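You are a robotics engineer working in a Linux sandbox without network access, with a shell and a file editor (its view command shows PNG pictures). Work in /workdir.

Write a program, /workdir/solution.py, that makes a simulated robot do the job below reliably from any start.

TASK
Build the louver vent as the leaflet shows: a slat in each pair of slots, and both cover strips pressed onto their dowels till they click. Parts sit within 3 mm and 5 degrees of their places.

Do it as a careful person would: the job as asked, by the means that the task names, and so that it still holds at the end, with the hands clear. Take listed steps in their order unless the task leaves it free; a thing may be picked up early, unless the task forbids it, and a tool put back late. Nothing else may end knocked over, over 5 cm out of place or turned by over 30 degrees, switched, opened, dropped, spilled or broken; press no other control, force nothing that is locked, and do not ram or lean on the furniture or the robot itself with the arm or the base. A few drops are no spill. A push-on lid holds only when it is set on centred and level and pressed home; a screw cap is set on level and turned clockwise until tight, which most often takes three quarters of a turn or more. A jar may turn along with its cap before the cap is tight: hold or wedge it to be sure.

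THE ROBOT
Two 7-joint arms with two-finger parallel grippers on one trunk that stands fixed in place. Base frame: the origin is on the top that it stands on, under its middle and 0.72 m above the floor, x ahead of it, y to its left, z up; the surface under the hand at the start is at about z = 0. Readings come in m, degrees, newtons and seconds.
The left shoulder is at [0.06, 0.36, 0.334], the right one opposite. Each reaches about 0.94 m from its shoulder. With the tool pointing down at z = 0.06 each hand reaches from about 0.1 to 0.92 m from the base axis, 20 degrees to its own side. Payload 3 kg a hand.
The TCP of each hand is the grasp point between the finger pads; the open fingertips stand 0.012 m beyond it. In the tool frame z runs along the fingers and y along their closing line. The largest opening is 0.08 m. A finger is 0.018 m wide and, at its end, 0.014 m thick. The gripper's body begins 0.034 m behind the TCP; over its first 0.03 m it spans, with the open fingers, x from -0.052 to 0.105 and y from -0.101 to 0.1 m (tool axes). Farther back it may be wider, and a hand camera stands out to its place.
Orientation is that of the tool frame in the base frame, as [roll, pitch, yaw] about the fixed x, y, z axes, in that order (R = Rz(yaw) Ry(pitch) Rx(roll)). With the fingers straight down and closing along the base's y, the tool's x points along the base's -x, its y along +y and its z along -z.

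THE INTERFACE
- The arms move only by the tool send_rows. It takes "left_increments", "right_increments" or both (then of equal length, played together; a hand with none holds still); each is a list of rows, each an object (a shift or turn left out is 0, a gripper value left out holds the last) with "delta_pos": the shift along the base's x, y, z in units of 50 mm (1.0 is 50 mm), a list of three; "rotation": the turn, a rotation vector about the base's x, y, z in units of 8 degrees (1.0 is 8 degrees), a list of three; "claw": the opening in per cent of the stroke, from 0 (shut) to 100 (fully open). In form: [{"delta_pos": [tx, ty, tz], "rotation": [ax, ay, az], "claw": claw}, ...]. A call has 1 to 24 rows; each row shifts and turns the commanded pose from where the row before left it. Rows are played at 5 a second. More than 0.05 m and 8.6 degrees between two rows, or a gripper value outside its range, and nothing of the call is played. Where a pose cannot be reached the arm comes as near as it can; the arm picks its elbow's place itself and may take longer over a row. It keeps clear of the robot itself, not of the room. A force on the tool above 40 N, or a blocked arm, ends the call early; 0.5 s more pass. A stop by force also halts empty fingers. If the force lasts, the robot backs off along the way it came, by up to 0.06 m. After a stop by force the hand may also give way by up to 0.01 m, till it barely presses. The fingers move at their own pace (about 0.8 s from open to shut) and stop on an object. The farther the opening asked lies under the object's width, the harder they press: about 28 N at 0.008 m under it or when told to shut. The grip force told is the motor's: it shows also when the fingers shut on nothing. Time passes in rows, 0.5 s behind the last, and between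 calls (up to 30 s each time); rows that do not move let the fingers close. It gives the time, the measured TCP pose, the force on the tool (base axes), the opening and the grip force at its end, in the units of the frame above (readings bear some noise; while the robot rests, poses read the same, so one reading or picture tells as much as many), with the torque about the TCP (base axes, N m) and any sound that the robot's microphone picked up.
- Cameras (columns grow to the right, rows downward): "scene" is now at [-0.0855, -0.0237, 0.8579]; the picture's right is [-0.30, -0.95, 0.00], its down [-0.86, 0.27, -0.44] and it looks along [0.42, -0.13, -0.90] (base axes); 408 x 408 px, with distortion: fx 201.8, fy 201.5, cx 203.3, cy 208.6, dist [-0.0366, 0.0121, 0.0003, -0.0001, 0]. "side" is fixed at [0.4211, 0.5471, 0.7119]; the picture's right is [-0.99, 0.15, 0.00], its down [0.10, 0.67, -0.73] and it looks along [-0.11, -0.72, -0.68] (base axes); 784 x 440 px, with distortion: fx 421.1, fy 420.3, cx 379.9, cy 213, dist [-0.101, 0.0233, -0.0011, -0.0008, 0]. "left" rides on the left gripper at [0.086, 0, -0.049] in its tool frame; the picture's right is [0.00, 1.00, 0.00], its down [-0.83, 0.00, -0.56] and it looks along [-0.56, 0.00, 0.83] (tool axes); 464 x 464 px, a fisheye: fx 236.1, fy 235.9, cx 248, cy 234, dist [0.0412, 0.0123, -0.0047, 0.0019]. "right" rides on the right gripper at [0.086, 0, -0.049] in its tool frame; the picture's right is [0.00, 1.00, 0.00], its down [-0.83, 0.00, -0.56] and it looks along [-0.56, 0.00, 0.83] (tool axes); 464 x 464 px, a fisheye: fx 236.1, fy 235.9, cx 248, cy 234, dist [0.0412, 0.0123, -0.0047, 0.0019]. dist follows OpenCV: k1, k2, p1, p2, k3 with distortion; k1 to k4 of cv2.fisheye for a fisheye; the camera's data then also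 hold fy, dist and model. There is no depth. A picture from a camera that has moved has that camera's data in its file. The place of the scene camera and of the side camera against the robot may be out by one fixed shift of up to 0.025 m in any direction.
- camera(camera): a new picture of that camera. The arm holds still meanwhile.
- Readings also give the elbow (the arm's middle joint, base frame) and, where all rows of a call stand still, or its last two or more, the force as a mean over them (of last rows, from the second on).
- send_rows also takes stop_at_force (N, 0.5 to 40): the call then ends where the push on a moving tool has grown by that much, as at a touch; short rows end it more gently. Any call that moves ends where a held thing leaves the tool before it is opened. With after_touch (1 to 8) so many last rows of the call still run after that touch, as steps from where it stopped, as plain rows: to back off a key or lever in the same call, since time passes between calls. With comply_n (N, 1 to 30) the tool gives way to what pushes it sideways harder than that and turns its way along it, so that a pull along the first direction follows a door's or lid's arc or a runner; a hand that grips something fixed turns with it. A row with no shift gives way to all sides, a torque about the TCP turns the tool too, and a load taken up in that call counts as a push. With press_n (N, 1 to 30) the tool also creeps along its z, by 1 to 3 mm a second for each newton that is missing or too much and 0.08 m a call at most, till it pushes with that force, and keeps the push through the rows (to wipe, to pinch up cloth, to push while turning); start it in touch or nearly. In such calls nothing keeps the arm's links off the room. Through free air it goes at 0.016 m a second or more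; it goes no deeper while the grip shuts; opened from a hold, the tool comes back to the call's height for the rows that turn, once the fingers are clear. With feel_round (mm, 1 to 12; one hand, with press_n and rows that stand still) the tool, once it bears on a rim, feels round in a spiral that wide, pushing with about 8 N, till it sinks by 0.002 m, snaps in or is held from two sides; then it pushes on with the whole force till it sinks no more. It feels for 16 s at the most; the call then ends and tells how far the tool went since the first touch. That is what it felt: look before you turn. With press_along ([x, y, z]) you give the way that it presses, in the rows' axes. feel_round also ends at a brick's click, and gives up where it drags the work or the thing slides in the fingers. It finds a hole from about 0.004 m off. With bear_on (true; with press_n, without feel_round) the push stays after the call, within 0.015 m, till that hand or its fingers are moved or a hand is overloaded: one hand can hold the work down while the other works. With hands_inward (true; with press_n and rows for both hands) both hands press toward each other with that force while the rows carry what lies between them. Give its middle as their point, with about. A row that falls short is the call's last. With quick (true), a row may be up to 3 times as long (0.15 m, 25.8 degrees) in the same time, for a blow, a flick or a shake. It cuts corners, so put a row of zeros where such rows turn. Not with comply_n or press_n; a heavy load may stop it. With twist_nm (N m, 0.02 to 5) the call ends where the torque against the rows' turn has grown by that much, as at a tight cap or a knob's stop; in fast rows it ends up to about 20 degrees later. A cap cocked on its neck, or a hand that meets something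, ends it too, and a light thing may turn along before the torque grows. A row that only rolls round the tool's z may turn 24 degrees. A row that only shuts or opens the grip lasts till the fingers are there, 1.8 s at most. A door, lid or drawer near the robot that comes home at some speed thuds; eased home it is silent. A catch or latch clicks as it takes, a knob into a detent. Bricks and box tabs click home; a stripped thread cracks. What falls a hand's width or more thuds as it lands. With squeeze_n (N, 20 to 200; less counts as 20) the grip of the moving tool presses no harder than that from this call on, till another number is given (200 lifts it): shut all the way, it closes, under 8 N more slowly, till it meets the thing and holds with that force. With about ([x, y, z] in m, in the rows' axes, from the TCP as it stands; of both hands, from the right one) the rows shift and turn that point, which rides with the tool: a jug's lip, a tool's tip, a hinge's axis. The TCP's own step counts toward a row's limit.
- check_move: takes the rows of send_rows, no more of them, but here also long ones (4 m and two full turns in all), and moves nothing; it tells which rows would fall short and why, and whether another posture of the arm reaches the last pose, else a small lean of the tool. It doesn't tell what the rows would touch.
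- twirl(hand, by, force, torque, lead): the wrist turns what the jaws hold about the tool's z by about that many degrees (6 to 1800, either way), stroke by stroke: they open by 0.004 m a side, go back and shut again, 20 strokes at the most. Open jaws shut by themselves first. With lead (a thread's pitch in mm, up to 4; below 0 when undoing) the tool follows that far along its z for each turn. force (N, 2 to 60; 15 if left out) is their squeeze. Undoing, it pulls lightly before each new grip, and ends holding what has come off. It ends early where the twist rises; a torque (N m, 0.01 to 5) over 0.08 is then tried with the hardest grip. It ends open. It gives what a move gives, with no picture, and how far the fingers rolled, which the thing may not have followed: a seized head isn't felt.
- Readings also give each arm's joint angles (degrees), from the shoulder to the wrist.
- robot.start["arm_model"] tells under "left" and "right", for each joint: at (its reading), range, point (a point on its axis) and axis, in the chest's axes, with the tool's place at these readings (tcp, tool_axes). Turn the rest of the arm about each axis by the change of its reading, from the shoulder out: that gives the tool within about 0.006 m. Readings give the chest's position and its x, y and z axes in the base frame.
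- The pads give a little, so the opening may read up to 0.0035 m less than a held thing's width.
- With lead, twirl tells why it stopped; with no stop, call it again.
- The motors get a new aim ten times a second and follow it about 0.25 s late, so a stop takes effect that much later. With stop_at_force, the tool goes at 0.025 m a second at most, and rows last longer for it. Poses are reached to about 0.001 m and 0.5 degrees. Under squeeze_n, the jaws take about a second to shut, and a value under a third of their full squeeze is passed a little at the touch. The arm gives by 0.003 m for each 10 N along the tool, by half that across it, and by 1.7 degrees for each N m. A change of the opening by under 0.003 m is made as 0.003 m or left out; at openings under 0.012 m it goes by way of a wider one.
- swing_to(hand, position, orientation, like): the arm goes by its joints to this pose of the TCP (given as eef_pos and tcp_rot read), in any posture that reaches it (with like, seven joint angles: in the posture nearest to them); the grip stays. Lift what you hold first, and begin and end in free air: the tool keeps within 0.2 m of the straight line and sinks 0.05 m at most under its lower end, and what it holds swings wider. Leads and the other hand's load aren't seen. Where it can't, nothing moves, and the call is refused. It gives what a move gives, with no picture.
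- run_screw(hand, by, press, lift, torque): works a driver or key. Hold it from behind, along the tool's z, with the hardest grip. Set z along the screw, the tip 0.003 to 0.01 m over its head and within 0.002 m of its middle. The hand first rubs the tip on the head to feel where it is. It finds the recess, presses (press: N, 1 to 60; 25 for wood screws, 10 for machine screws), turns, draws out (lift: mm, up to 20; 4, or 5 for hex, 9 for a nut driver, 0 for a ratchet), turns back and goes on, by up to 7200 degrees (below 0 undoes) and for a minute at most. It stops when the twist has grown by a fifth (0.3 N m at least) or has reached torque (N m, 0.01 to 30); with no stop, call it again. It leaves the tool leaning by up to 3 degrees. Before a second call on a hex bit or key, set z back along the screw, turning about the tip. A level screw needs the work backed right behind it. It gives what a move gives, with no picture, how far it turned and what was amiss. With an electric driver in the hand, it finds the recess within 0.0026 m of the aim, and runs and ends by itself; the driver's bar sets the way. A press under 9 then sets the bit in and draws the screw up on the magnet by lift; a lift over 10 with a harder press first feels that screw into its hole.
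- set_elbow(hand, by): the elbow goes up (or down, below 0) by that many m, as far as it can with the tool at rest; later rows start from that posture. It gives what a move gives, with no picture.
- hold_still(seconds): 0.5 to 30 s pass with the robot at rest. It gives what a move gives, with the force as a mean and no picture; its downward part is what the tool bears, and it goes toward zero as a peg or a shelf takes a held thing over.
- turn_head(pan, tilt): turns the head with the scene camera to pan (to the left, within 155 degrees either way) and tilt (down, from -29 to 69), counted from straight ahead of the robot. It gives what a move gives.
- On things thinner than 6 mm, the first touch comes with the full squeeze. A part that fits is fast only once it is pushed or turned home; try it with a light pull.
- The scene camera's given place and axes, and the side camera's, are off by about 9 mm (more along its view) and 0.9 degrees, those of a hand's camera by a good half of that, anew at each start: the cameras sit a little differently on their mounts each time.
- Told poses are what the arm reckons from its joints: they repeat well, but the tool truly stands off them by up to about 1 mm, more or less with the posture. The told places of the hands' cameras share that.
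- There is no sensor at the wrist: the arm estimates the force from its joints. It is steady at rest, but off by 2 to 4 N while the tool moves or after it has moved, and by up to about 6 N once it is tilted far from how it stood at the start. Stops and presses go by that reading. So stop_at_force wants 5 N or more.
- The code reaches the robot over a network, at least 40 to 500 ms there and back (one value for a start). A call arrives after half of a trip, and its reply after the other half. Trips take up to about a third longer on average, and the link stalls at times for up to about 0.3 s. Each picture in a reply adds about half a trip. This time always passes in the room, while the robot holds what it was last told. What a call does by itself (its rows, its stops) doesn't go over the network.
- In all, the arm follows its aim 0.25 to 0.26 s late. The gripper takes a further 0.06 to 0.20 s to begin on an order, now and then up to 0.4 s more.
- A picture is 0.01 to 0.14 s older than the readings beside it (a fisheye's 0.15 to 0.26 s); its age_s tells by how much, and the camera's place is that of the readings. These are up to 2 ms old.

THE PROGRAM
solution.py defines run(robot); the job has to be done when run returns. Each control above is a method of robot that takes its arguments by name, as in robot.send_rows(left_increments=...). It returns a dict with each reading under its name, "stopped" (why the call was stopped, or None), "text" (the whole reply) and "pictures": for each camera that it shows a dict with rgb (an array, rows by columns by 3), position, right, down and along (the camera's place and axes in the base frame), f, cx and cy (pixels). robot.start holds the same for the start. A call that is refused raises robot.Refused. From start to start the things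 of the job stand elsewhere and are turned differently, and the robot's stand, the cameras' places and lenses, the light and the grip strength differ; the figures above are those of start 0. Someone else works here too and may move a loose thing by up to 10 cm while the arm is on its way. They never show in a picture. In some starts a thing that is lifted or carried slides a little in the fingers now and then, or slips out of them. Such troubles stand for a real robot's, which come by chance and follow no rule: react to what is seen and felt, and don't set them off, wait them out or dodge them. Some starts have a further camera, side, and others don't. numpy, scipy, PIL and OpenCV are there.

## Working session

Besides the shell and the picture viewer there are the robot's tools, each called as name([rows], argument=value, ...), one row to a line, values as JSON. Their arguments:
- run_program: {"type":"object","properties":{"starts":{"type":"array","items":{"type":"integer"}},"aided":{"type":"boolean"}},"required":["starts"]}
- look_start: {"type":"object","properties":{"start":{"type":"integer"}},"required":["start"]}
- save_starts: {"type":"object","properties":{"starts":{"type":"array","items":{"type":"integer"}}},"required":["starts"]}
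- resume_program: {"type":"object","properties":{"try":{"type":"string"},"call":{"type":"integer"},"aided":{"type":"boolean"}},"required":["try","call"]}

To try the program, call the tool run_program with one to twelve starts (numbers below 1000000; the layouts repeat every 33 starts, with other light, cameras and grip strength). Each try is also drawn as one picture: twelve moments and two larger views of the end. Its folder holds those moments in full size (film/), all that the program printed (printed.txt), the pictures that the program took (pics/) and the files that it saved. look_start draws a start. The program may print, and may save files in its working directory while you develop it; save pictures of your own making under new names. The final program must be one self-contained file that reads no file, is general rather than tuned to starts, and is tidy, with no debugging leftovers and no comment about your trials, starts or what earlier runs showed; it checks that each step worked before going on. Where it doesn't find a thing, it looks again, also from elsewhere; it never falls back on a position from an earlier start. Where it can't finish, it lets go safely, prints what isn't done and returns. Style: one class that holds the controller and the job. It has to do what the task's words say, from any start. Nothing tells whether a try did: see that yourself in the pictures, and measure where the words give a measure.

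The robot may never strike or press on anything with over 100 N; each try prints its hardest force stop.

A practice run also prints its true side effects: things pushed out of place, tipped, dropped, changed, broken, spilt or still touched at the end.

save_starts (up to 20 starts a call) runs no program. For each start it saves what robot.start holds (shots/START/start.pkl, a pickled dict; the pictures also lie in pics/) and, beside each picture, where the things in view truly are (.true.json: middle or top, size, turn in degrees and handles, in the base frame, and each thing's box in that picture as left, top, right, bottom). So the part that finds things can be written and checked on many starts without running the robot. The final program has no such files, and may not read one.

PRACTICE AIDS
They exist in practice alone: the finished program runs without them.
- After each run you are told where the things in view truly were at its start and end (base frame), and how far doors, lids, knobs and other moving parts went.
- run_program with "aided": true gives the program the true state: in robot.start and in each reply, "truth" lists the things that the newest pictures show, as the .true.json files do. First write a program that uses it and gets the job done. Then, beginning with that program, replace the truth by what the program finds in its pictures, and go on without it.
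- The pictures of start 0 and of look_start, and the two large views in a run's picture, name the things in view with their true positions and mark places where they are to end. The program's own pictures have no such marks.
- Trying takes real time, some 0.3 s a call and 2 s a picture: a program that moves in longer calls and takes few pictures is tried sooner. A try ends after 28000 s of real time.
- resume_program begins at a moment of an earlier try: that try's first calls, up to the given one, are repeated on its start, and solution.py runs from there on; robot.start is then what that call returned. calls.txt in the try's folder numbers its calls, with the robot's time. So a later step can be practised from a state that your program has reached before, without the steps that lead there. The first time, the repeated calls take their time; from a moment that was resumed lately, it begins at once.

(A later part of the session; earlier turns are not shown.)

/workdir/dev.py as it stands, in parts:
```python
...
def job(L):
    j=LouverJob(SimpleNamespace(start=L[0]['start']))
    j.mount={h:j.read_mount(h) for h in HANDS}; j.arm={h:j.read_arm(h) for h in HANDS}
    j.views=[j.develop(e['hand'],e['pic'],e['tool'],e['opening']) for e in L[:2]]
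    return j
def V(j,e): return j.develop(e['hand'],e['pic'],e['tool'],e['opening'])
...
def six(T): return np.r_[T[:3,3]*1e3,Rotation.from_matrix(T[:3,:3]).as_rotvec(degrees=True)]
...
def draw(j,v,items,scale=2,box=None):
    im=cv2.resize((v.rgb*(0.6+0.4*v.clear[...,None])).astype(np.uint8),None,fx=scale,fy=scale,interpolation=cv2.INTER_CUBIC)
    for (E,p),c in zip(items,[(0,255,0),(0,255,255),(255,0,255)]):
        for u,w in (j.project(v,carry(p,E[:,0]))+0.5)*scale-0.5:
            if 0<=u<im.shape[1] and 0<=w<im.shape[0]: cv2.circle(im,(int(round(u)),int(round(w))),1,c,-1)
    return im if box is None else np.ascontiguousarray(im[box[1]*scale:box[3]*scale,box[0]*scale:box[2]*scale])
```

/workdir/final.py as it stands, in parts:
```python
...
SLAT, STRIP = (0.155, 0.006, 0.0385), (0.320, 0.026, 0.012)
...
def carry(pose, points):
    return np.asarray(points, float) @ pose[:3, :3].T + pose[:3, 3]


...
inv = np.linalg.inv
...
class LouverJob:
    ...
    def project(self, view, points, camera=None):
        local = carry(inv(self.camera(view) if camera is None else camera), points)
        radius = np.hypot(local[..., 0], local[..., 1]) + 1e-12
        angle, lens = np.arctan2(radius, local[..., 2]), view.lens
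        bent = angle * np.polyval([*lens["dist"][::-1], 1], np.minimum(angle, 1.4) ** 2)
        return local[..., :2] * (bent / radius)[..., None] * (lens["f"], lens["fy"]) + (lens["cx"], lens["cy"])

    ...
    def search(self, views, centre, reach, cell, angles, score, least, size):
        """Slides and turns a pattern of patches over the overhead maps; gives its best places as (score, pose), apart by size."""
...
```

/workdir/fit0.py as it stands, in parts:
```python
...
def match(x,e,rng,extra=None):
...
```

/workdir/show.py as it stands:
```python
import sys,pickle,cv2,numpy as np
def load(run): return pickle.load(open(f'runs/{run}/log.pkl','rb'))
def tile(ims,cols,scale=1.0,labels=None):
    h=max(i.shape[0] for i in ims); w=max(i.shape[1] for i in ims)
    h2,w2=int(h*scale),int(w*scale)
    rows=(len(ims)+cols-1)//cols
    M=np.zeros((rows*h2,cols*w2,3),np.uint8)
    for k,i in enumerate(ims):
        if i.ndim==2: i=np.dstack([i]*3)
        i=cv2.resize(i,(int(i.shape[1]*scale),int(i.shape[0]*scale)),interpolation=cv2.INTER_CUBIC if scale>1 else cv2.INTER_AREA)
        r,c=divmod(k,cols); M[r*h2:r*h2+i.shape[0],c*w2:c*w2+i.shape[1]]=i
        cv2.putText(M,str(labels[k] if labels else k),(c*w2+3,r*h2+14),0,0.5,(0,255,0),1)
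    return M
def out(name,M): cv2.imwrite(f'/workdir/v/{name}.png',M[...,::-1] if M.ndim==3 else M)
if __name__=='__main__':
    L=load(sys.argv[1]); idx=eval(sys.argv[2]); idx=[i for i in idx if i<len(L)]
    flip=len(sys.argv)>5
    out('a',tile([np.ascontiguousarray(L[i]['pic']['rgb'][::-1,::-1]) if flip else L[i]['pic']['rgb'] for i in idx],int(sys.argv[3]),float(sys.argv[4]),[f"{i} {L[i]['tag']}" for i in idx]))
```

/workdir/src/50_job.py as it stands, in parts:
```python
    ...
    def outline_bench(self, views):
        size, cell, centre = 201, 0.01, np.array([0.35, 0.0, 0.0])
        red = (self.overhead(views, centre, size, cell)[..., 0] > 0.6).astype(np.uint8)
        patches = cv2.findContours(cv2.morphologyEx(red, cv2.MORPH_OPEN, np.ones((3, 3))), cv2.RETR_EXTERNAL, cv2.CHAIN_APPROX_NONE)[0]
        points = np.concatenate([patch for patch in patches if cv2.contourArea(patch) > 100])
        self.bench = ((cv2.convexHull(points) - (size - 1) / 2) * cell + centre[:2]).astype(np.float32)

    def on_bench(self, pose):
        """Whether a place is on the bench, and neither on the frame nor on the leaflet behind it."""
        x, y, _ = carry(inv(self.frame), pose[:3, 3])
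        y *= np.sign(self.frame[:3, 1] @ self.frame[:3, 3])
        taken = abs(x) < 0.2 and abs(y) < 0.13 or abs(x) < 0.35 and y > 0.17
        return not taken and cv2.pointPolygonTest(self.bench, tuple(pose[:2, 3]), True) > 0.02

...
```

run_program(starts=[16,13,28,7,1,3], aided=true)

```text
start 16: the program ran to its end; ended at 707 s after 466 calls; force stops 0; side effects: none; picture: runs/016_start16/film.png
truly, at the start (base frame, m): louver slat middle [0.333, 0.328, 0.031], turned -90.0 degrees; louver slat middle [0.333, 0.288, 0.031], turned -90.0 degrees; louver slat middle [0.332, 0.248, 0.031], turned -90.0 degrees; louver slat middle [0.332, 0.208, 0.031], turned -90.0 degrees; louver slat middle [0.478, -0.369, 0.031], turned -64.0 degrees; louver slat middle [0.496, -0.405, 0.031], turned -64.0 degrees; louver slat middle [0.514, -0.441, 0.031], turned -64.0 degrees; louver slat middle [0.531, -0.477, 0.031], turned -64.0 degrees; louver slat middle [0.549, -0.513, 0.031], turned -64.0 degrees; cover strip middle [0.234, -0.216, 0.006], turned 81.0 degrees; cover strip middle [0.079, -0.085, 0.006], turned 87.0 degrees; leaflet middle [0.704, -0.074, 0.133], turned -93.0 degrees; louver frame middle [0.445, -0.08, 0.023], turned -90.0 degrees; slat stand middle [0.514, -0.441, 0.012], turned 26.0 degrees; slat stand middle [0.333, 0.268, 0.012], turned 0.0 degrees; folding rule middle [0.73, -0.55, 0.017], turned -80.0 degrees
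truly, at the end (base frame, m): louver slat middle [0.445, 0.032, 0.02], turned -90.0 degrees; louver slat middle [0.445, 0.004, 0.02], turned -90.0 degrees; louver slat middle [0.445, -0.08, 0.02], turned -90.0 degrees; louver slat middle [0.445, -0.108, 0.02], turned -90.0 degrees; louver slat middle [0.445, -0.164, 0.02], turned -90.0 degrees; louver slat middle [0.445, -0.192, 0.02], turned -90.0 degrees; louver slat middle [0.445, -0.136, 0.02], turned -90.0 degrees; louver slat middle [0.445, -0.052, 0.02], turned -90.0 degrees; louver slat middle [0.445, -0.024, 0.02], turned -90.0 degrees; cover strip middle [0.528, -0.08, 0.042], turned 90.0 degrees; cover strip middle [0.362, -0.08, 0.042], turned -90.0 degrees
seated 9 covers 2 [] 276s present failed; 286s insert_slat failed; 368s present failed; 379s insert_slat failed; 623s present failed; 636s set_strip failed

start 13: the program ran to its end; ended at 478 s after 371 calls; force stops 5, the hardest at 56 N; side effects: none; picture: runs/016_start13/film.png
truly, at the start (base frame, m): louver slat middle [0.446, 0.392, 0.031], turned -123.0 degrees; louver slat middle [0.425, 0.358, 0.031], turned -123.0 degrees; louver slat middle [0.403, 0.325, 0.031], turned -123.0 degrees; louver slat middle [0.381, 0.291, 0.031], turned -123.0 degrees; louver slat middle [0.365, -0.302, 0.031], turned -70.0 degrees; louver slat middle [0.379, -0.34, 0.031], turned -70.0 degrees; louver slat middle [0.392, -0.377, 0.031], turned -70.0 degrees; louver slat middle [0.405, -0.415, 0.031], turned -70.0 degrees; louver slat middle [0.419, -0.453, 0.031], turned -70.0 degrees; cover strip middle [0.102, 0.014, 0.006], turned 96.0 degrees; cover strip middle [0.232, 0.147, 0.006], turned -107.0 degrees;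 leaflet middle [0.693, 0.014, 0.133], turned -93.0 degrees; slat stand middle [0.414, 0.341, 0.012], turned -33.0 degrees; louver frame middle [0.445, -0.03, 0.023], turned -90.0 degrees; slat stand middle [0.392, -0.377, 0.012], turned 20.0 degrees; folding rule middle [0.73, -0.5, 0.017], turned -80.0 degrees
truly, at the end (base frame, m): louver slat middle [0.445, 0.027, 0.02], turned -90.0 degrees; louver slat middle [0.445, 0.055, 0.02], turned -90.0 degrees; louver slat middle [0.445, -0.001, 0.02], turned -90.0 degrees; louver slat middle [0.445, -0.029, 0.02], turned -90.0 degrees; louver slat middle [0.445, -0.141, 0.02], turned -90.0 degrees; louver slat middle [0.446, -0.113, 0.02], turned -90.0 degrees; louver slat middle [0.445, 0.083, 0.02], turned -90.0 degrees; louver slat middle [0.445, -0.057, 0.02], turned -90.0 degrees; louver slat middle [0.445, -0.085, 0.02], turned -90.0 degrees; cover strip middle [0.102, 0.014, 0.006], turned 96.0 degrees; cover strip middle [0.528, -0.029, 0.042], turned -90.0 degrees
Not finished, a cover strip would not go on: 0 slats and 1 cover strips are not in place.
seated 9 covers 1 [] 419s travel failed; 428s travel failed; 436s travel failed; 446s locate_strip failed; 463s travel failed; 472s travel failed

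start 28: the program ran to its end; ended at 597 s after 410 calls; force stops 0; side effects: none; picture: runs/016_start28/film.png
truly, at the start (base frame, m): louver slat middle [0.099, 0.158, 0.031], turned -46.0 degrees; louver slat middle [0.127, 0.129, 0.031], turned -46.0 degrees; louver slat middle [0.155, 0.1, 0.031], turned -46.0 degrees; louver slat middle [0.182, 0.071, 0.031], turned -46.0 degrees; louver slat middle [0.571, -0.313, 0.031], turned -18.0 degrees; louver slat middle [0.609, -0.326, 0.031], turned -18.0 degrees; louver slat middle [0.647, -0.338, 0.031], turned -18.0 degrees; louver slat middle [0.685, -0.35, 0.031], turned -18.0 degrees; louver slat middle [0.723, -0.363, 0.031], turned -18.0 degrees; cover strip middle [0.123, -0.194, 0.006], turned 166.0 degrees; cover strip middle [0.314, -0.194, 0.006], turned -47.0 degrees; leaflet middle [0.618, 0.09, 0.133], turned -44.0 degrees; louver frame middle [0.407, -0.06, 0.023], turned -45.0 degrees; slat stand middle [0.647, -0.338, 0.012], turned 72.0 degrees
truly, at the end (base frame, m): louver slat middle [0.347, -0.001, 0.02], turned -45.0 degrees; louver slat middle [0.367, -0.02, 0.02], turned -45.0 degrees; louver slat middle [0.406, -0.06, 0.02], turned -45.0 degrees; louver slat middle [0.426, -0.08, 0.02], turned -45.0 degrees; louver slat middle [0.327, 0.019, 0.02], turned -45.0 degrees; louver slat middle [0.485, -0.139, 0.02], turned -45.0 degrees; louver slat middle [0.465, -0.12, 0.02], turned -45.0 degrees; louver slat middle [0.445, -0.1, 0.02], turned -45.0 degrees; louver slat middle [0.386, -0.04, 0.02], turned -45.0 degrees; cover strip middle [0.348, -0.119, 0.042], turned 135.0 degrees; cover strip middle [0.465, -0.001, 0.042], turned -45.0 degrees
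seated 9 covers 2 [] 82s present failed; 91s insert_slat failed; 539s travel failed; 544s travel failed; 546s swing failed left [ 0.17  -0.207  0.125]; 546s travel failed

start 7: the program ran to its end; ended at 526 s after 360 calls; force stops 0; side effects: none; picture: runs/016_start7/film.png
truly, at the start (base frame, m): louver slat middle [0.431, 0.491, 0.031], turned -104.0 degrees; louver slat middle [0.421, 0.452, 0.031], turned -104.0 degrees; louver slat middle [0.411, 0.413, 0.031], turned -104.0 degrees; louver slat middle [0.402, 0.374, 0.031], turned -104.0 degrees; louver slat middle [0.465, -0.218, 0.031], turned -91.0 degrees; louver slat middle [0.464, -0.258, 0.031], turned -91.0 degrees; louver slat middle [0.464, -0.298, 0.031], turned -91.0 degrees; louver slat middle [0.463, -0.338, 0.031], turned -91.0 degrees; louver slat middle [0.462, -0.378, 0.031], turned -91.0 degrees; cover strip middle [0.174, -0.114, 0.006], turned -129.0 degrees; cover strip middle [0.274, 0.405, 0.006], turned 89.0 degrees; slat stand middle [0.416, 0.433, 0.012], turned -14.0 degrees; leaflet middle [0.694, 0.026, 0.133], turned -88.0 degrees; slat stand middle [0.464, -0.298, 0.012], turned -1.0 degrees; folding rule middle [0.73, -0.4, 0.017], turned -80.0 degrees; louver frame middle [0.445, 0.07, 0.023], turned -90.0 degrees
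truly, at the end (base frame, m): louver slat middle [0.445, 0.071, 0.02], turned -90.0 degrees; louver slat middle [0.445, 0.099, 0.02], turned -90.0 degrees; louver slat middle [0.445, 0.127, 0.02], turned -90.0 degrees; louver slat middle [0.445, 0.155, 0.02], turned -90.0 degrees; louver slat middle [0.445, -0.041, 0.02], turned -90.0 degrees; louver slat middle [0.445, -0.013, 0.02], turned -90.0 degrees; louver slat middle [0.446, -0.071, 0.039], turned 90.0 degrees; louver slat middle [0.445, 0.015, 0.02], turned -90.0 degrees; louver slat middle [0.445, 0.043, 0.02], turned -90.0 degrees; cover strip middle [0.174, -0.114, 0.006], turned -129.0 degrees; cover strip middle [0.274, 0.405, 0.006], turned 89.0 degrees
Not finished, a slat would not go in: 1 slats and 2 cover strips are not in place.
seated 8 covers 0 [] 152s swing failed right [ 0.425 -0.032  0.125]; 152s travel failed; 152s present failed; 153s insert_slat failed; 431s locate_slat failed; 460s locate_slat failed; 490s locate_slat failed; 520s locate_slat failed

start 1: the program ran to its end; ended at 502 s after 366 calls; force stops 4, the hardest at 40 N; side effects: none; picture: runs/016_start1/film.png
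truly, at the start (base frame, m): louver slat middle [0.462, 0.498, 0.031], turned -88.0 degrees; louver slat middle [0.463, 0.458, 0.031], turned -88.0 degrees; louver slat middle [0.464, 0.418, 0.031], turned -88.0 degrees; louver slat middle [0.465, 0.378, 0.031], turned -88.0 degrees; louver slat middle [0.32, -0.186, 0.031], turned -91.0 degrees; louver slat middle [0.319, -0.226, 0.031], turned -91.0 degrees; louver slat middle [0.319, -0.266, 0.031], turned -91.0 degrees; louver slat middle [0.318, -0.306, 0.031], turned -91.0 degrees; louver slat middle [0.317, -0.346, 0.031], turned -91.0 degrees; cover strip middle [0.157, -0.021, 0.006], turned -77.0 degrees; cover strip middle [0.249, 0.073, 0.006], turned -85.0 degrees; leaflet middle [0.692, 0.199, 0.133], turned -90.0 degrees; slat stand middle [0.464, 0.438, 0.012], turned 2.0 degrees; louver frame middle [0.445, 0.07, 0.023], turned -90.0 degrees; folding rule middle [0.73, -0.4, 0.017], turned -80.0 degrees; slat stand middle [0.319, -0.266, 0.012], turned -1.0 degrees
truly, at the end (base frame, m): louver slat middle [0.445, 0.183, 0.02], turned -90.0 degrees; louver slat middle [0.445, 0.155, 0.02], turned -90.0 degrees; louver slat middle [0.445, 0.127, 0.02], turned -90.0 degrees; louver slat middle [0.444, 0.099, 0.02], turned -90.0 degrees; louver slat middle [0.445, -0.041, 0.02], turned -90.0 degrees; louver slat middle [0.445, -0.013, 0.02], turned -90.0 degrees; louver slat middle [0.445, 0.015, 0.02], turned -90.0 degrees; louver slat middle [0.445, 0.043, 0.02], turned -90.0 degrees; louver slat middle [0.445, 0.071, 0.02], turned -90.0 degrees; cover strip middle [0.157, -0.021, 0.006], turned -77.0 degrees; cover strip middle [0.249, 0.073, 0.006], turned -85.0 degrees
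Not finished, a cover strip would not go on: 0 slats and 2 cover strips are not in place.
seated 9 covers 0 [] 384s travel failed; 396s travel failed; 403s travel failed; 411s locate_strip failed; 477s present failed; 486s set_strip failed; 495s travel failed

start 3: the program ran to its end; ended at 394 s after 351 calls; force stops 1, the hardest at 40 N; side effects: none; picture: runs/016_start3/film.png
truly, at the start (base frame, m): louver slat middle [0.384, 0.471, 0.031], turned -108.0 degrees; louver slat middle [0.372, 0.433, 0.031], turned -108.0 degrees; louver slat middle [0.36, 0.395, 0.031], turned -108.0 degrees; louver slat middle [0.348, 0.357, 0.031], turned -108.0 degrees; louver slat middle [0.459, -0.213, 0.031], turned -90.0 degrees; louver slat middle [0.459, -0.253, 0.031], turned -90.0 degrees; louver slat middle [0.458, -0.293, 0.031], turned -90.0 degrees; louver slat middle [0.458, -0.333, 0.031], turned -90.0 degrees; louver slat middle [0.458, -0.373, 0.031], turned -90.0 degrees; cover strip middle [0.141, 0.124, 0.006], turned -92.0 degrees; cover strip middle [0.264, 0.09, 0.006], turned -81.0 degrees; leaflet middle [0.696, 0.084, 0.133], turned -89.0 degrees; slat stand middle [0.458, -0.293, 0.012], turned 0.0 degrees; folding rule middle [0.73, -0.4, 0.017], turned -80.0 degrees; louver frame middle [0.445, 0.07, 0.023], turned -90.0 degrees; slat stand middle [0.366, 0.414, 0.012], turned -18.0 degrees
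truly, at the end (base frame, m): louver slat middle [0.446, 0.127, 0.02], turned -90.0 degrees; louver slat middle [0.445, 0.155, 0.02], turned -90.0 degrees; louver slat middle [0.446, 0.183, 0.02], turned -90.0 degrees; louver slat middle [0.445, 0.043, 0.02], turned -90.0 degrees; louver slat middle [0.445, -0.041, 0.02], turned -90.0 degrees; louver slat middle [0.446, -0.013, 0.02], turned -90.0 degrees; louver slat middle [0.446, 0.015, 0.02], turned -90.0 degrees; louver slat middle [0.445, 0.071, 0.02], turned -90.0 degrees; louver slat middle [0.445, 0.099, 0.02], turned -90.0 degrees; cover strip middle [0.362, 0.071, 0.042], turned -90.0 degrees; cover strip middle [0.528, 0.071, 0.042], turned -90.0 degrees
seated 9 covers 2 []
```

```bash
cd /workdir; cat > ev.py <<'E'
import sys,re
run=sys.argv[1]; pat=sys.argv[2] if len(sys.argv)>2 else r'!!|stopped'; b=int(sys.argv[3]) if len(sys.argv)>3 else 2; a=int(sys.argv[4]) if len(sys.argv)>4 else 0
L=open(f'/workdir/runs/{run}/events.txt').read().split('\n')
if pat[0]=='@':
    t0,t1=map(float,pat[1:].split('-')); keep=set(); t=0
    for i,l in enumerate(L):
        m=re.match(r'(\d+\.\d)',l)
        if m: t=float(m.group(1))
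        if t0<=t<=t1: keep.add(i)
else: keep={k for i,l in enumerate(L) if re.search(pat,l) for k in range(i-b,i+a+1)}
last=-1
for i in sorted(keep):
    if 0<=i<len(L):
        l=L[i]
        if re.match(r'[\d.]+ look<',l): continue
        l=l.replace('; the commanded pose is now the measured one','').replace('swing<swing','swing').replace(', ',',').replace('.0,',',').replace('.0]',']')
        l=re.sub(r'\s+',' ',l)
        print(('\n' if i>last+2 and last>=0 else '')+l[:230]); last=i
E
python3 ev.py 016_start13 stopped 1; echo ======; python3 ev.py 016_start1 'stopped' 1; echo =====; python3 ev.py 016_start3 stopped 1;  echo =====; python3 ev.py 016_start28 'travel failed' 2
```

```text
415.8 swing<travel r [442.6,-582,124.8] [-179.8,0,-78.1] F=[1.7,0.1,-0.2] o=0.034 q=[-26,5,-4,149,1,26,-133] 
418.9 move<travel<fetch_strip r [748.5,-583.1,120.4] [179.6,0.1,-77.8] F=[-2.8,1,0.2] o=0.034 q=[-20,45,3,82,-3,53,-119] ['stopped in row 13 (right hand): the force on the tool passed its limit at 40 N (the readings are from after

424.3 swing<travel r [443.4,-582.2,125.5] [-179.9,-10.1,-77.9] F=[2,-0.8,-0.4] o=0.034 q=[-28,5,-3,152,-24,18,-111] 
427.5 move<travel<fetch_strip r [750.7,-583.7,116.2] [-179.9,-10,-77.8] F=[-4.5,0.5,-0.3] o=0.034 q=[-21,44,5,87,-18,45,-107] ['stopped in row 13 (right hand): the force on the tool passed its limit at 56 N (the readings are from 

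432.9 swing<travel r [443.4,-599.9,125.1] [179.9,-0.1,-78.1] F=[0.5,1.1,-0.1] o=0.034 q=[-36,7,4,147,-1,27,-133] 
435.9 move<travel<fetch_strip r [749.2,-599.2,125.6] [-179.9,-0.3,-77.9] F=[-2.2,-0.6,-0.4] o=0.034 q=[-22,46,3,81,-3,53,-120] ['stopped in row 13 (right hand): the force on the tool passed its limit at 40 N (the readings are from

460.3 swing<travel r [443.6,-588.4,124.7] [179.8,0,-77.7] F=[1.5,0.8,0.4] o=0.034 q=[-25,6,-6,148,1,26,-134] 
463.4 move<travel<fetch_strip r [748.5,-589.5,124.3] [179.7,0.2,-77.7] F=[-3,0.1,-1.7] o=0.034 q=[-21,45,3,82,-3,53,-119] ['stopped in row 13 (right hand): the force on the tool passed its limit at 40 N (the readings are from afte

468.8 swing<travel r [443.8,-588.7,125.4] [-180,-10,-78] F=[1.3,-0.1,-1.1] o=0.034 q=[-28,5,-3,151,-23,18,-112] 
471.9 move<travel<fetch_strip r [750.5,-589.2,124.8] [179.7,-9.7,-77.8] F=[-1.1,-0.3,-1.8] o=0.034 q=[-21,44,5,86,-17,47,-108] ['stopped in row 13 (right hand): the force on the tool passed its limit at 41 N (the readings are from
======
382.3 swing<travel l [444.6,199.8,125] [179.9,-0.1,90.1] F=[0.4,0,1.3] o=0.0342 q=[19,2,3,153,-1,24,-67] 
384.4 move<travel<fetch_strip l [590.9,199.9,124.4] [179.9,-0.1,90.1] F=[-0.7,-0.1,1.5] o=0.0342 q=[18,20,-2,127,1,34,-74] ['stopped in row 7 (left hand): the force on the tool passed its limit at 40 N (the readings are from after

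393.7 swing<travel r [444.4,96.4,124.8] [179.9,-0.3,-90] F=[0.7,-1.9,2] o=0.0336 q=[48,25,2,117,-1,38,-39] 
396.2 move<travel<fetch_strip r [608.9,95.9,91.3] [180,-0.2,-90] F=[-0.1,0.3,1.6] o=0.0336 q=[39,46,1,86,-1,48,-50] ['stopped in row 8 (right hand): the force on the tool passed its limit at 40 N (the readings are from after the s

400.7 swing<travel r [445,78.5,125.1] [179.9,-0.1,-90] F=[1.6,2,2] o=0.0336 q=[47,23,2,120,-1,37,-41] 
403.3 move<travel<fetch_strip r [609.2,79.2,79.2] [179.9,-0.2,-90] F=[-0.1,-0.1,1.7] o=0.0336 q=[38,46,1,89,-1,46,-51] ['stopped in row 8 (right hand): the force on the tool passed its limit at 40 N (the readings are from after th

453.9 move<settle<set_strip r [527.8,18.4,63.8] [179.9,-0.5,-89.9] F=[0.2,-0.7,3] o=0.0252 q=[38,33,1,115,-2,32,-50] 
455.7 move<set_strip<build_strips r [527.9,18.5,57.9] [179.9,-0.1,-89.9] F=[0.8,-0.2,2.7] o=0.0252 q=[38,34,2,115,-2,32,-50] ["stopped in row 5 (right hand): the force on the tool changed by as much as was asked; the commanded pos

491.6 swing<travel r [444.8,-498.3,125.4] [-180,0,-82.1] F=[1.7,1.3,0.9] o=0.0342 q=[-7,1,-12,155,0,24,-118] 
494.9 move<travel<fetch_strip r [748.5,-497,123.4] [-180,0.1,-82] F=[0,0.9,0.9] o=0.0342 q=[-7,41,-6,90,5,49,-112] ['stopped in row 13 (right hand): the force on the tool passed its limit at 40 N (the readings are from after the s
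=====
352.0 press_strip<build_strips<run r [529,71,60.4] [-180,0,-90.1] F=[-11.4,-11,30.5] o=0.0 q=[41,38,2,107,-2,35,-46] ['heard: snap']
352.9 move<press_strip<build_strips r [529.4,71.2,60.4] [-180,0,-90.1] F=[0.4,-0.5,1] o=0.0 q=[40,38,2,106,-2,36,-46] ['stopped in row 2 (right hand): the force on the tool passed its limit at 40 N (the readings are from after the
=====
537.5 swing<travel l [169.9,-206.8,125.3] [-179.8,0.2,-13.9] F=[-1.5,2.1,-1.7] o=0.0339 q=[76,23,3,121,-2,36,-114] 
538.8 move<travel<fetch_strip l [170.1,-206.9,118.5] [-179.8,0.2,-13.8] F=[-0.6,3.5,-0.5] o=0.0339 q=[76,23,3,121,-2,36,-114] ["left hand out of reach,approached as far as the arm can: row 2 (row 2: the arm would meet the robot's 
!! travel failed

542.3 swing<travel l [187.8,-211.5,124.6] [-179.8,0.2,-13.8] F=[-1,3.5,-0.8] o=0.0339 q=[74,24,3,120,-2,37,-115] 
543.8 move<travel<fetch_strip l [188,-210.8,101.1] [-179.9,0.2,-13.8] F=[0.7,2.9,-0.5] o=0.0339 q=[74,26,3,120,-2,34,-115] ["left hand out of reach,approached as far as the arm can: row 3 (row 3: the arm would meet the robot's bod
!! travel failed
546.2 move<withdraw<travel l [187.8,-211.1,125.5] [-179.9,0.2,-13.8] F=[-1.4,3,-0.6] o=0.0339 q=[74,24,4,120,-2,37,-115] 
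!! swing failed left [ 0.17 -0.207 0.125]
!! travel failed
```

```bash
cd /workdir; cat >> dev.py <<'E'
def job2(L):
    j=job(L)
    for e in L:
        if e['frame'] is not None: j.frames[e['hand']]=j.frame=e['frame']; j.mount[e['hand']]=e['mount']
    j.outline_bench(j.views); return j
def near(p,T):
    if not T: return 999
    return min(np.linalg.norm(np.array(t['centre'][:2])-p[:2,3]) for t in T)*1e3
E
cat > t1.py <<'E'
exec(open('dev.py').read())
ims=[]
for r in sys.argv[1:]:
    L=load(r); j=job2(L); T=[t for t in L[0]['start']['truth'] if t['name']=='cover strip']
    S=[i for i,e in enumerate(L) if e['tag']=='survey'][:4]
    for pair in (S[:2],S[2:4]):
        if not pair: continue
        vs=[V(j,L[i]) for i in pair]
        f=j.search(vs,(0.3,0,0.012),0.7,0.004,range(0,180,2),j.strip_score,0.3,(0.3,0.024))
        print(r,pair,[(round(v,2),int(near(p,T)),p[:2,3].round(2).tolist()) for v,p in f if j.on_bench(p)])
    ims+=[L[i]['pic']['rgb'] for i in pair]
out('a',tile(ims[:4],4,0.8))
E
python3 t1.py 016_start13 016_start1 016_start16 016_start28 016_start3 016_start7
```

```text
016_start13 [0, 1] [(0.9, 2, [0.1, 0.01]), (0.89, 2, [0.23, 0.15]), (0.5, 848, [0.75, -0.54])]
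016_start13 [49, 50] [(0.9, 4, [0.11, 0.01]), (0.89, 2, [0.23, 0.15]), (0.62, 839, [0.74, -0.53]), (0.41, 427, [0.61, -0.05])]
016_start1 [0, 1] [(0.92, 2, [0.16, -0.02]), (0.91, 2, [0.25, 0.07]), (0.3, 371, [0.61, 0.15])]
016_start1 [46, 47] [(0.91, 2, [0.16, -0.02]), (0.9, 2, [0.25, 0.07]), (0.48, 366, [0.61, 0.15])]
016_start16 [0, 1] [(0.94, 3, [0.23, -0.21]), (0.94, 1, [0.08, -0.08])]
016_start16 [48, 49] [(0.94, 3, [0.23, -0.21]), (0.93, 4, [0.08, -0.09])]
016_start28 [0, 1] [(0.96, 1, [0.12, -0.2]), (0.96, 2, [0.32, -0.2]), (0.31, 331, [0.52, 0.07])]
016_start28 [48, 49] [(0.95, 3, [0.12, -0.19]), (0.95, 1, [0.31, -0.19])]
016_start3 [0, 1] [(0.91, 2, [0.14, 0.12]), (0.91, 2, [0.26, 0.09])]
016_start3 [46, 47] [(0.9, 2, [0.26, 0.09]), (0.9, 2, [0.14, 0.12]), (0.6, 702, [0.74, -0.43]), (0.33, 352, [0.61, 0.14])]
016_start7 [0, 1] [(0.94, 4, [0.17, -0.12]), (0.91, 3, [0.28, 0.41]), (0.34, 443, [0.61, -0.02])]
016_start7 [45, 46] [(0.94, 4, [0.17, -0.12]), (0.91, 3, [0.28, 0.41]), (0.38, 673, [0.75, -0.46])]
```

View /workdir/v/a.png

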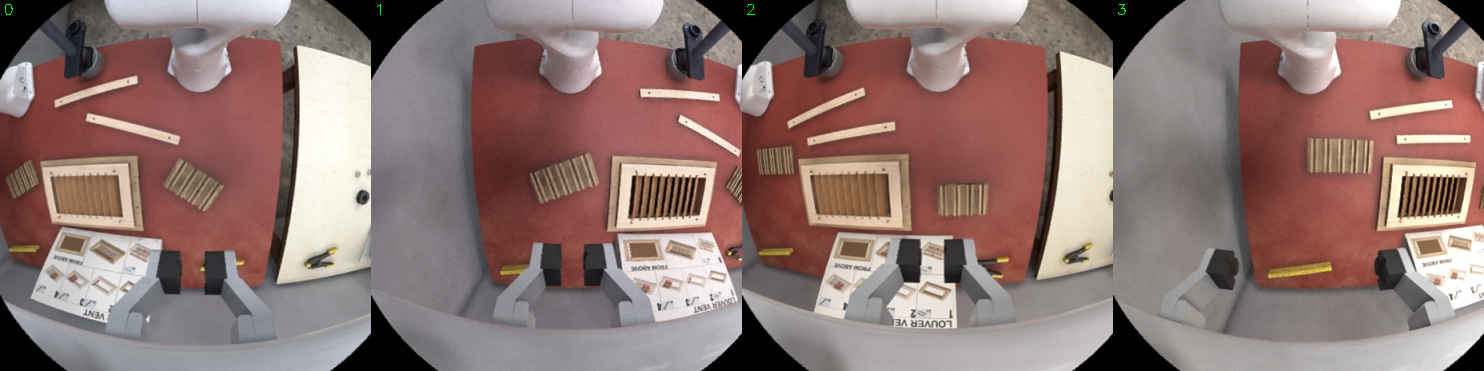

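```bash
cd /workdir; cat > t1.py <<'E'
exec(open('dev.py').read())
for r in sys.argv[1:]:
    L=load(r); print(r,end=': ')
    for i,e in enumerate(L):
        if e['tag']=='inspect':
            F=[f for f in e['fits'] if len(f[0])!=390]
            d=six(inv(F[0][1])@F[-1][2])
            print(f"#{i} {F[0][3]:.2f}"+(f">{F[-1][3]:.2f}" if len(F)>1 else '')+(f"({d[0]:.0f},{d[2]:.0f},{d[4]:.0f}d)" if max(abs(d[0]),abs(d[2]),abs(d[4]))>1.5 else ''),end=' ')
    print()
E
python3 t1.py 016_start16 016_start28 016_start1 016_start13 016_start3 016_start7
```

```text
016_start16: #11 0.89 #15 0.75 #19 0.83 #23 0.87 #27 0.72 #31 0.67>0.91(-6,11,15d) #32 0.60>0.61(-2,6,3d) #33 0.50>0.60(14,1,-2d) #34 0.40>0.59(12,-1,-2d) #36 0.83 #40 0.58>0.85(-6,11,15d) #41 0.57>0.67(-7,-2,-4d) #42 0.60>0.76(5,7,6d) #43 0.47>0.60(1,-3,-5d) #45 0.82 #51 0.85 #55 0.94(0,2,0d) #61 0.53>0.50 #62 0.53>0.53 #63 0.53>0.53 #64 0.53>0.56(0,2,1d) #66 0.50>0.50 #67 0.50>0.50 #68 0.50>0.53(0,2,1d) #69 0.53>0.50(-0,-2,-1d) #73 0.31>0.67(0,8,5d) #74 0.64>0.65 
016_start28: #10 0.58>0.60(-6,8,14d) #11 0.57>0.67(-17,-3,-17d) #12 0.08>0.57(31,2,17d) #13 0.55>0.67(-8,-2,-0d) #15 0.71 #19 1.00(-0,3,1d) #23 0.86(-0,4,1d) #24 0.95 #28 0.92 #32 0.80 #36 0.92(-1,3,1d) #37 0.91 #41 1.00 #45 1.00 #51 0.82 #57 0.62>0.58 #59 0.74 
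016_start1: #11 0.80 #15 0.78 #19 0.79 #23 0.96 #27 0.88 #31 0.71 #35 0.75 #39 0.98 #43 0.97 #52 0.50>0.56(0,-2,-1d) #53 0.50>0.53 #54 0.53>0.53 #55 0.53>0.53 #56 0.53>0.53 
016_start13: #11 0.98 #15 0.50>0.82(2,-0,-3d) #16 0.91 #20 0.62>0.83(-4,6,6d) #21 0.50>0.89(4,-5,-6d) #22 0.79 #26 0.88 #30 0.89 #34 1.00 #38 0.98 #42 0.95 #46 0.92 #52 0.56>0.56 
016_start3: #11 0.82 #15 0.67>0.82(2,-1,-1d) #19 0.58>0.75(1,-2,-2d) #23 0.92 #27 0.90 #31 0.80 #35 0.95 #39 0.97 #43 0.92 #49 0.62>0.62 #51 0.67>0.67 
016_start7: #11 0.50>0.50 #12 0.67>0.71 #16 0.94(-0,4,1d) #17 0.94 #22 0.90(-0,2,0d) #26 0.92 #30 0.89(-0,2,0d) #34 0.92 #38 1.00 #42 0.96 
```

```bash
cd /workdir; cat > t2.py <<'E'
exec(open('dev.py').read())
ims=[];lab=[]
box=eval(sys.argv[1])
for a in sys.argv[3:]:
    r,idx=a.split(':'); L=load(r); j=job2(L)
    for i in eval(f'[{idx}]'):
        e=L[i]; j.mount[e['hand']]=e['mount']; v=V(j,e); F=[f for f in e['fits'] if len(f[0])!=390]
        ims.append(draw(j,v,[(F[-1][0],F[-1][2])],2,box)); lab.append(f"{i} {F[-1][3]:.2f}")
print(e['truth'][0])
out('a',tile(ims,int(sys.argv[2]),1,lab))
E
python3 t2.py '(190,20,310,420)' 6 016_start16:31,32,33,40,41,42 
```

```text
{'name': 'louver slat', 'centre': [0.406, -0.064, 0.076], 'size': [0.006, 0.155, 0.038], 'yaw': -89.0, 'tilt': 34, 'foot_top_z': [0.046, 0.106]}
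```

View /workdir/v/a.png

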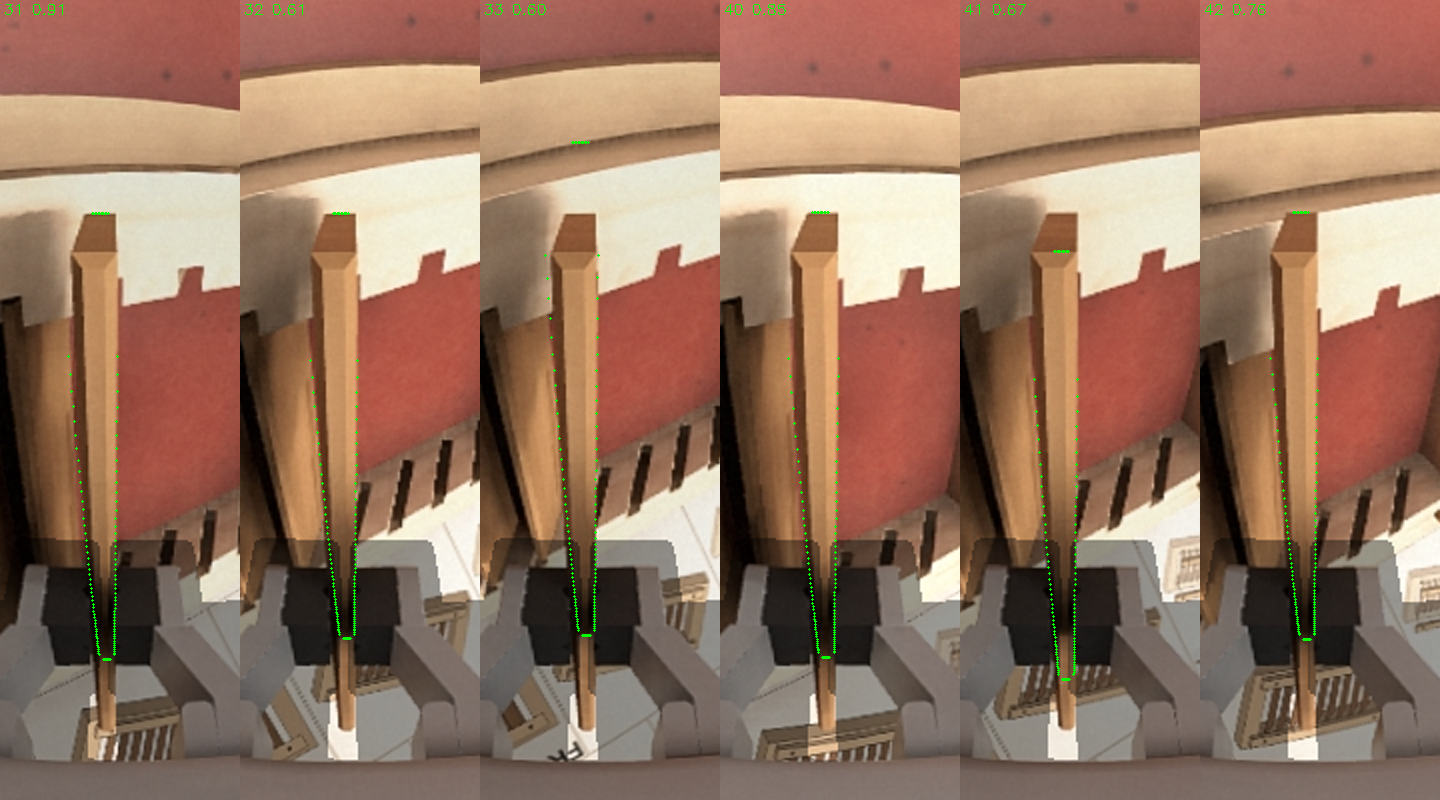

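```bash
cd /workdir; cat >> dev.py <<'E'
def held_truth(e,name):
    T=[t for t in e['truth'] if t['name']==name]
    return min(T,key=lambda t:np.linalg.norm(np.array(t['centre'])-e['tool'][:3,3])) if T else None
E
cat > t1.py <<'E'
exec(open('dev.py').read())
for r in sys.argv[1:]:
    L=load(r); print(r,end=': ')
    for i,e in enumerate(L):
        if e['tag']=='inspect' and L[i-1]['tag']!='inspect':
            F=[f for f in e['fits'] if len(f[0])!=390]
            slat=len(F[0][0])==124; size=SLAT if slat else STRIP
            t=held_truth(e,'louver slat' if slat else 'cover strip')
            c=carry(inv(F[0][1]),t['centre'])-(0,0,size[2]/2)
            box=carry(F[0][1],list(itertools.product((-size[0]/2,size[0]/2),(-size[1]/2,size[1]/2),(0,size[2]))))[:,2]
            ex=(t['foot_top_z'][1]-t['foot_top_z'][0]-np.ptp(box))*1e3
            print(f"#{i}{'' if slat else 'S'}({c[0]*1e3:.0f},{c[2]*1e3:.0f},e{ex:.0f})",end=' ')
    print()
E
python3 t1.py 015_start0 016_start16 016_start28 016_start1 016_start13 016_start3 016_start7
```

```text
015_start0: #11(-0,2,e-0) #16(-0,-0,e1) #20(-1,-1,e0) #25(0,1,e1) 
016_start16: #11(-1,-1,e-0) #15(-0,-0,e-0) #19(-1,0,e-0) #23(-1,-0,e0) #27(-1,0,e-0) #31(-1,0,e-0) #36(-1,-0,e0) #40(-1,-0,e-0) #45(-1,-0,e1) #51(-1,0,e0) #55(-1,2,e1) #61S(0,0,e-1) #66S(0,-0,e0) #73S(1,7,e30) 
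016_start28: #10(-1,-1,e0) #15(-1,0,e1) #19(-0,3,e1) #23(-1,5,e-0) #28(-0,0,e-0) #32(-1,-1,e-0) #36(-1,4,e1) #41(-1,1,e1) #45(-1,0,e-0) #51(-2,1,e1) #57S(0,-1,e-0) #59S(0,0,e1) 
016_start1: #11(-0,0,e-0) #15(-1,-0,e-0) #19(-0,1,e0) #23(1,0,e-0) #27(-1,1,e-0) #31(-0,0,e-0) #35(-0,0,e0) #39(1,1,e-0) #43(-1,1,e0) #52S(-0,-1,e-1) 
016_start13: #11(1,0,e-0) #15(1,-0,e1) #20(1,-0,e0) #26(0,-0,e-1) #30(1,-0,e-0) #34(1,-0,e1) #38(1,1,e1) #42(1,0,e0) #46(1,-0,e0) #52S(1,0,e0) 
016_start3: #11(0,0,e-0) #15(1,1,e0) #19(-1,-0,e0) #23(1,0,e1) #27(1,-0,e0) #31(0,1,e1) #35(-0,-0,e-1) #39(-1,-1,e1) #43(-0,0,e-1) #49S(1,1,e1) #51S(-0,-1,e0) 
016_start7: #11(1,0,e-0) #16(-0,4,e-0) #22(-1,1,e0) #26(-1,0,e1) #30(-0,2,e1) #34(-0,-1,e-0) #38(0,-0,e-0) #42(-0,0,e1) 
```

```bash
cd /workdir; python3 t2.py '(140,0,360,420)' 4 016_start16:61,73 016_start1:52 016_start3:49; python3 -c "
import cv2;i=cv2.imread('v/a.png');cv2.imwrite('v/a.png',cv2.resize(i,None,fx=.8,fy=.8,interpolation=cv2.INTER_AREA))"
```

```text
{'name': 'louver slat', 'centre': [0.445, 0.127, 0.02], 'size': [0.006, 0.155, 0.038], 'yaw': -90.0, 'tilt': 45, 'foot_top_z': [0.004, 0.036]}
```

View /workdir/v/a.png

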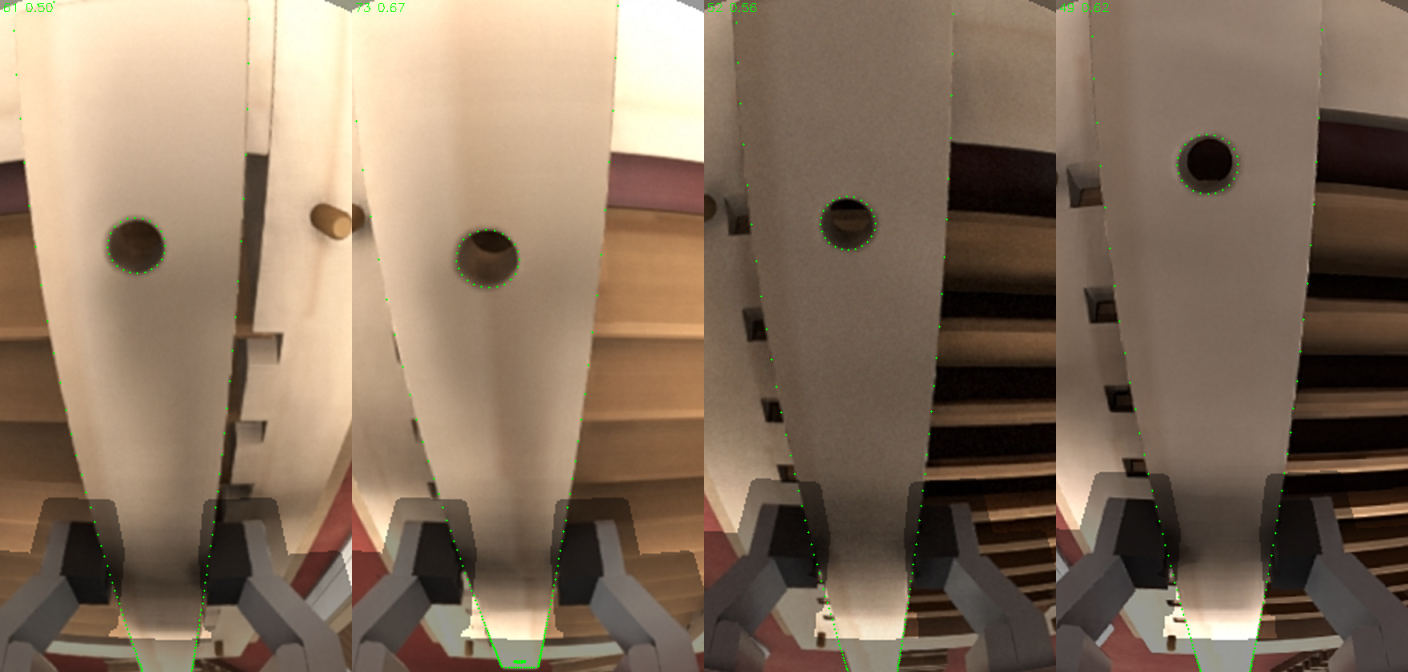

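```bash
cd /workdir; cat > t1.py <<'E'
exec(open('dev.py').read())
for r in sys.argv[1:]:
    L=load(r); S=[t for t in L[0]['start']['truth'] if t['name'] in('louver slat','cover strip')]
    seen={}
    for c,T in L[0]['trail']+[(e['state']['clock'],e['truth']) for e in L]:
        for t in T or []:
            if t['name'] in('louver slat','cover strip') and t['centre'][2]<0.033 and t.get('tilt',0)!=45:
                if min(np.linalg.norm(np.subtract(t['centre'],s['centre'])) for s in S)>0.003: seen.setdefault((t['name'][-5:],*np.round(t['centre'],2).tolist(),t.get('tilt')),c)
    print(r,len(L[0]['trail']),seen)
print(L[0]['start']['truth'][-3:])
E
python3 t1.py 015_start0 016_start16 016_start28 016_start1 016_start13 016_start3 016_start7; python3 - <<'E'
import pickle
lay=pickle.load(open('/workdir/lay.pkl','rb')); print(type(lay)); x=lay[0] ; print({t['name']:t for t in x})
E
```

```text
015_start0 259 {(' slat', 0.43, -0.13, 0.02, 82): 164.5, (' slat', 0.41, -0.11, 0.02, 88): 193.5, (' slat', 0.41, -0.09, 0.0, 90): 195.9}
016_start16 391 {('strip', 0.23, -0.22, 0.03, 0): 539.5, ('strip', 0.08, -0.08, 0.03, 0): 597.9, ('strip', 0.08, -0.09, 0.03, 0): 667.0}
016_start28 349 {('strip', 0.31, -0.19, 0.02, 0): 501.7, ('strip', 0.12, -0.19, 0.02, 0): 564.5}
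016_start1 309 {('strip', 0.25, 0.07, 0.03, 0): 439.0}
016_start13 315 {('strip', 0.23, 0.15, 0.03, 0): 385.4}
016_start3 299 {('strip', 0.26, 0.09, 0.02, 0): 330.0, ('strip', 0.14, 0.12, 0.03, 0): 365.5}
016_start7 295 {}
[{'name': 'slat stand', 'centre': [0.464, -0.298, 0.012], 'size': [0.1, 0.2, 0.024], 'yaw': -1.0, 'tilt': 0, 'foot_top_z': [0.0, 0.024]}, {'name': 'folding rule', 'centre': [0.73, -0.4, 0.017], 'size': [0.235, 0.017, 0.034], 'yaw': -80.0, 'tilt': 0, 'foot_top_z': [0.0, 0.034]}, {'name': 'louver frame', 'centre': [0.445, 0.07, 0.023], 'size': [0.354, 0.21, 0.047], 'yaw': -90.0, 'tilt': 0, 'foot_top_z': [0.0, 0.047]}]
<class 'dict'>
{'louver slat': {'name': 'louver slat', 'centre': [0.256, -0.523, 0.031], 'size': [0.006, 0.155, 0.038], 'yaw': -124.0, 'tilt': 0, 'foot_top_z': [0.012, 0.051]}, 'cover strip': {'name': 'cover strip', 'centre': [0.276, -0.134, 0.006], 'size': [0.32, 0.026, 0.012], 'yaw': -89.0, 'tilt': 0, 'foot_top_z': [0.0, 0.012], 'box': [75, -43, 311, 7]}, 'leaflet': {'name': 'leaflet', 'centre': [0.702, -0.117, 0.133], 'size': [0.42, 0.193, 0.265], 'yaw': -93.0, 'tilt': 0, 'foot_top_z': [0.0, 0.265], 'box': [44, 177, 367, 374]}, 'slat stand': {'name': 'slat stand', 'centre': [0.411, 0.186, 0.012], 'size': [0.1, 0.16, 0.024], 'yaw': 2.0, 'tilt': 0, 'foot_top_z': [0.0, 0.024], 'box': [336, 23, 456, 119]}, 'louver frame': {'name': 'louver frame', 'centre': [0.445, -0.13, 0.023], 'size': [0.354, 0.21, 0.047], 'yaw': -90.0, 'tilt': 0, 'foot_top_z': [0.0, 0.047], 'box': [35, 3, 350, 168]}}
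```

```bash
cd /workdir; cat > t1.py <<'E'
exec(open('dev.py').read())
L=load('016_start3'); j=job2(L); ims=[]
for i in (7,10,11):
    e=L[i]; h=e['hand']; j.mount[h]=[x for x in L if x['hand']==h][-1]['mount']; v=V(j,e); o=e['opening']/2
    im=cv2.resize(e['pic']['rgb'],None,fx=5,fy=5,interpolation=cv2.INTER_CUBIC)
    for s in (1,):
        for y in np.arange(0,0.036,0.005):
            for z in np.arange(-0.038,0.0121,0.005):
                u,w=(j.project(v,carry(v.tool,(0.009,s*(o+y),z)))+.5)*5-.5
                cv2.circle(im,(int(u),int(w)),2,(0,255,0) if abs(z+0.003)>1e-4 else (0,255,255),-1)
    c=j.project(v,carry(v.tool,(0.009,o+0.012,-0.012)))*5
    ims.append(np.ascontiguousarray(im[int(c[1])-280:int(c[1])+280,int(c[0])-220:int(c[0])+220])); print(o)
out('a',tile(ims,3,1))
E
python3 t1.py
```

```text
0.04005
0.01275
0.00265
```

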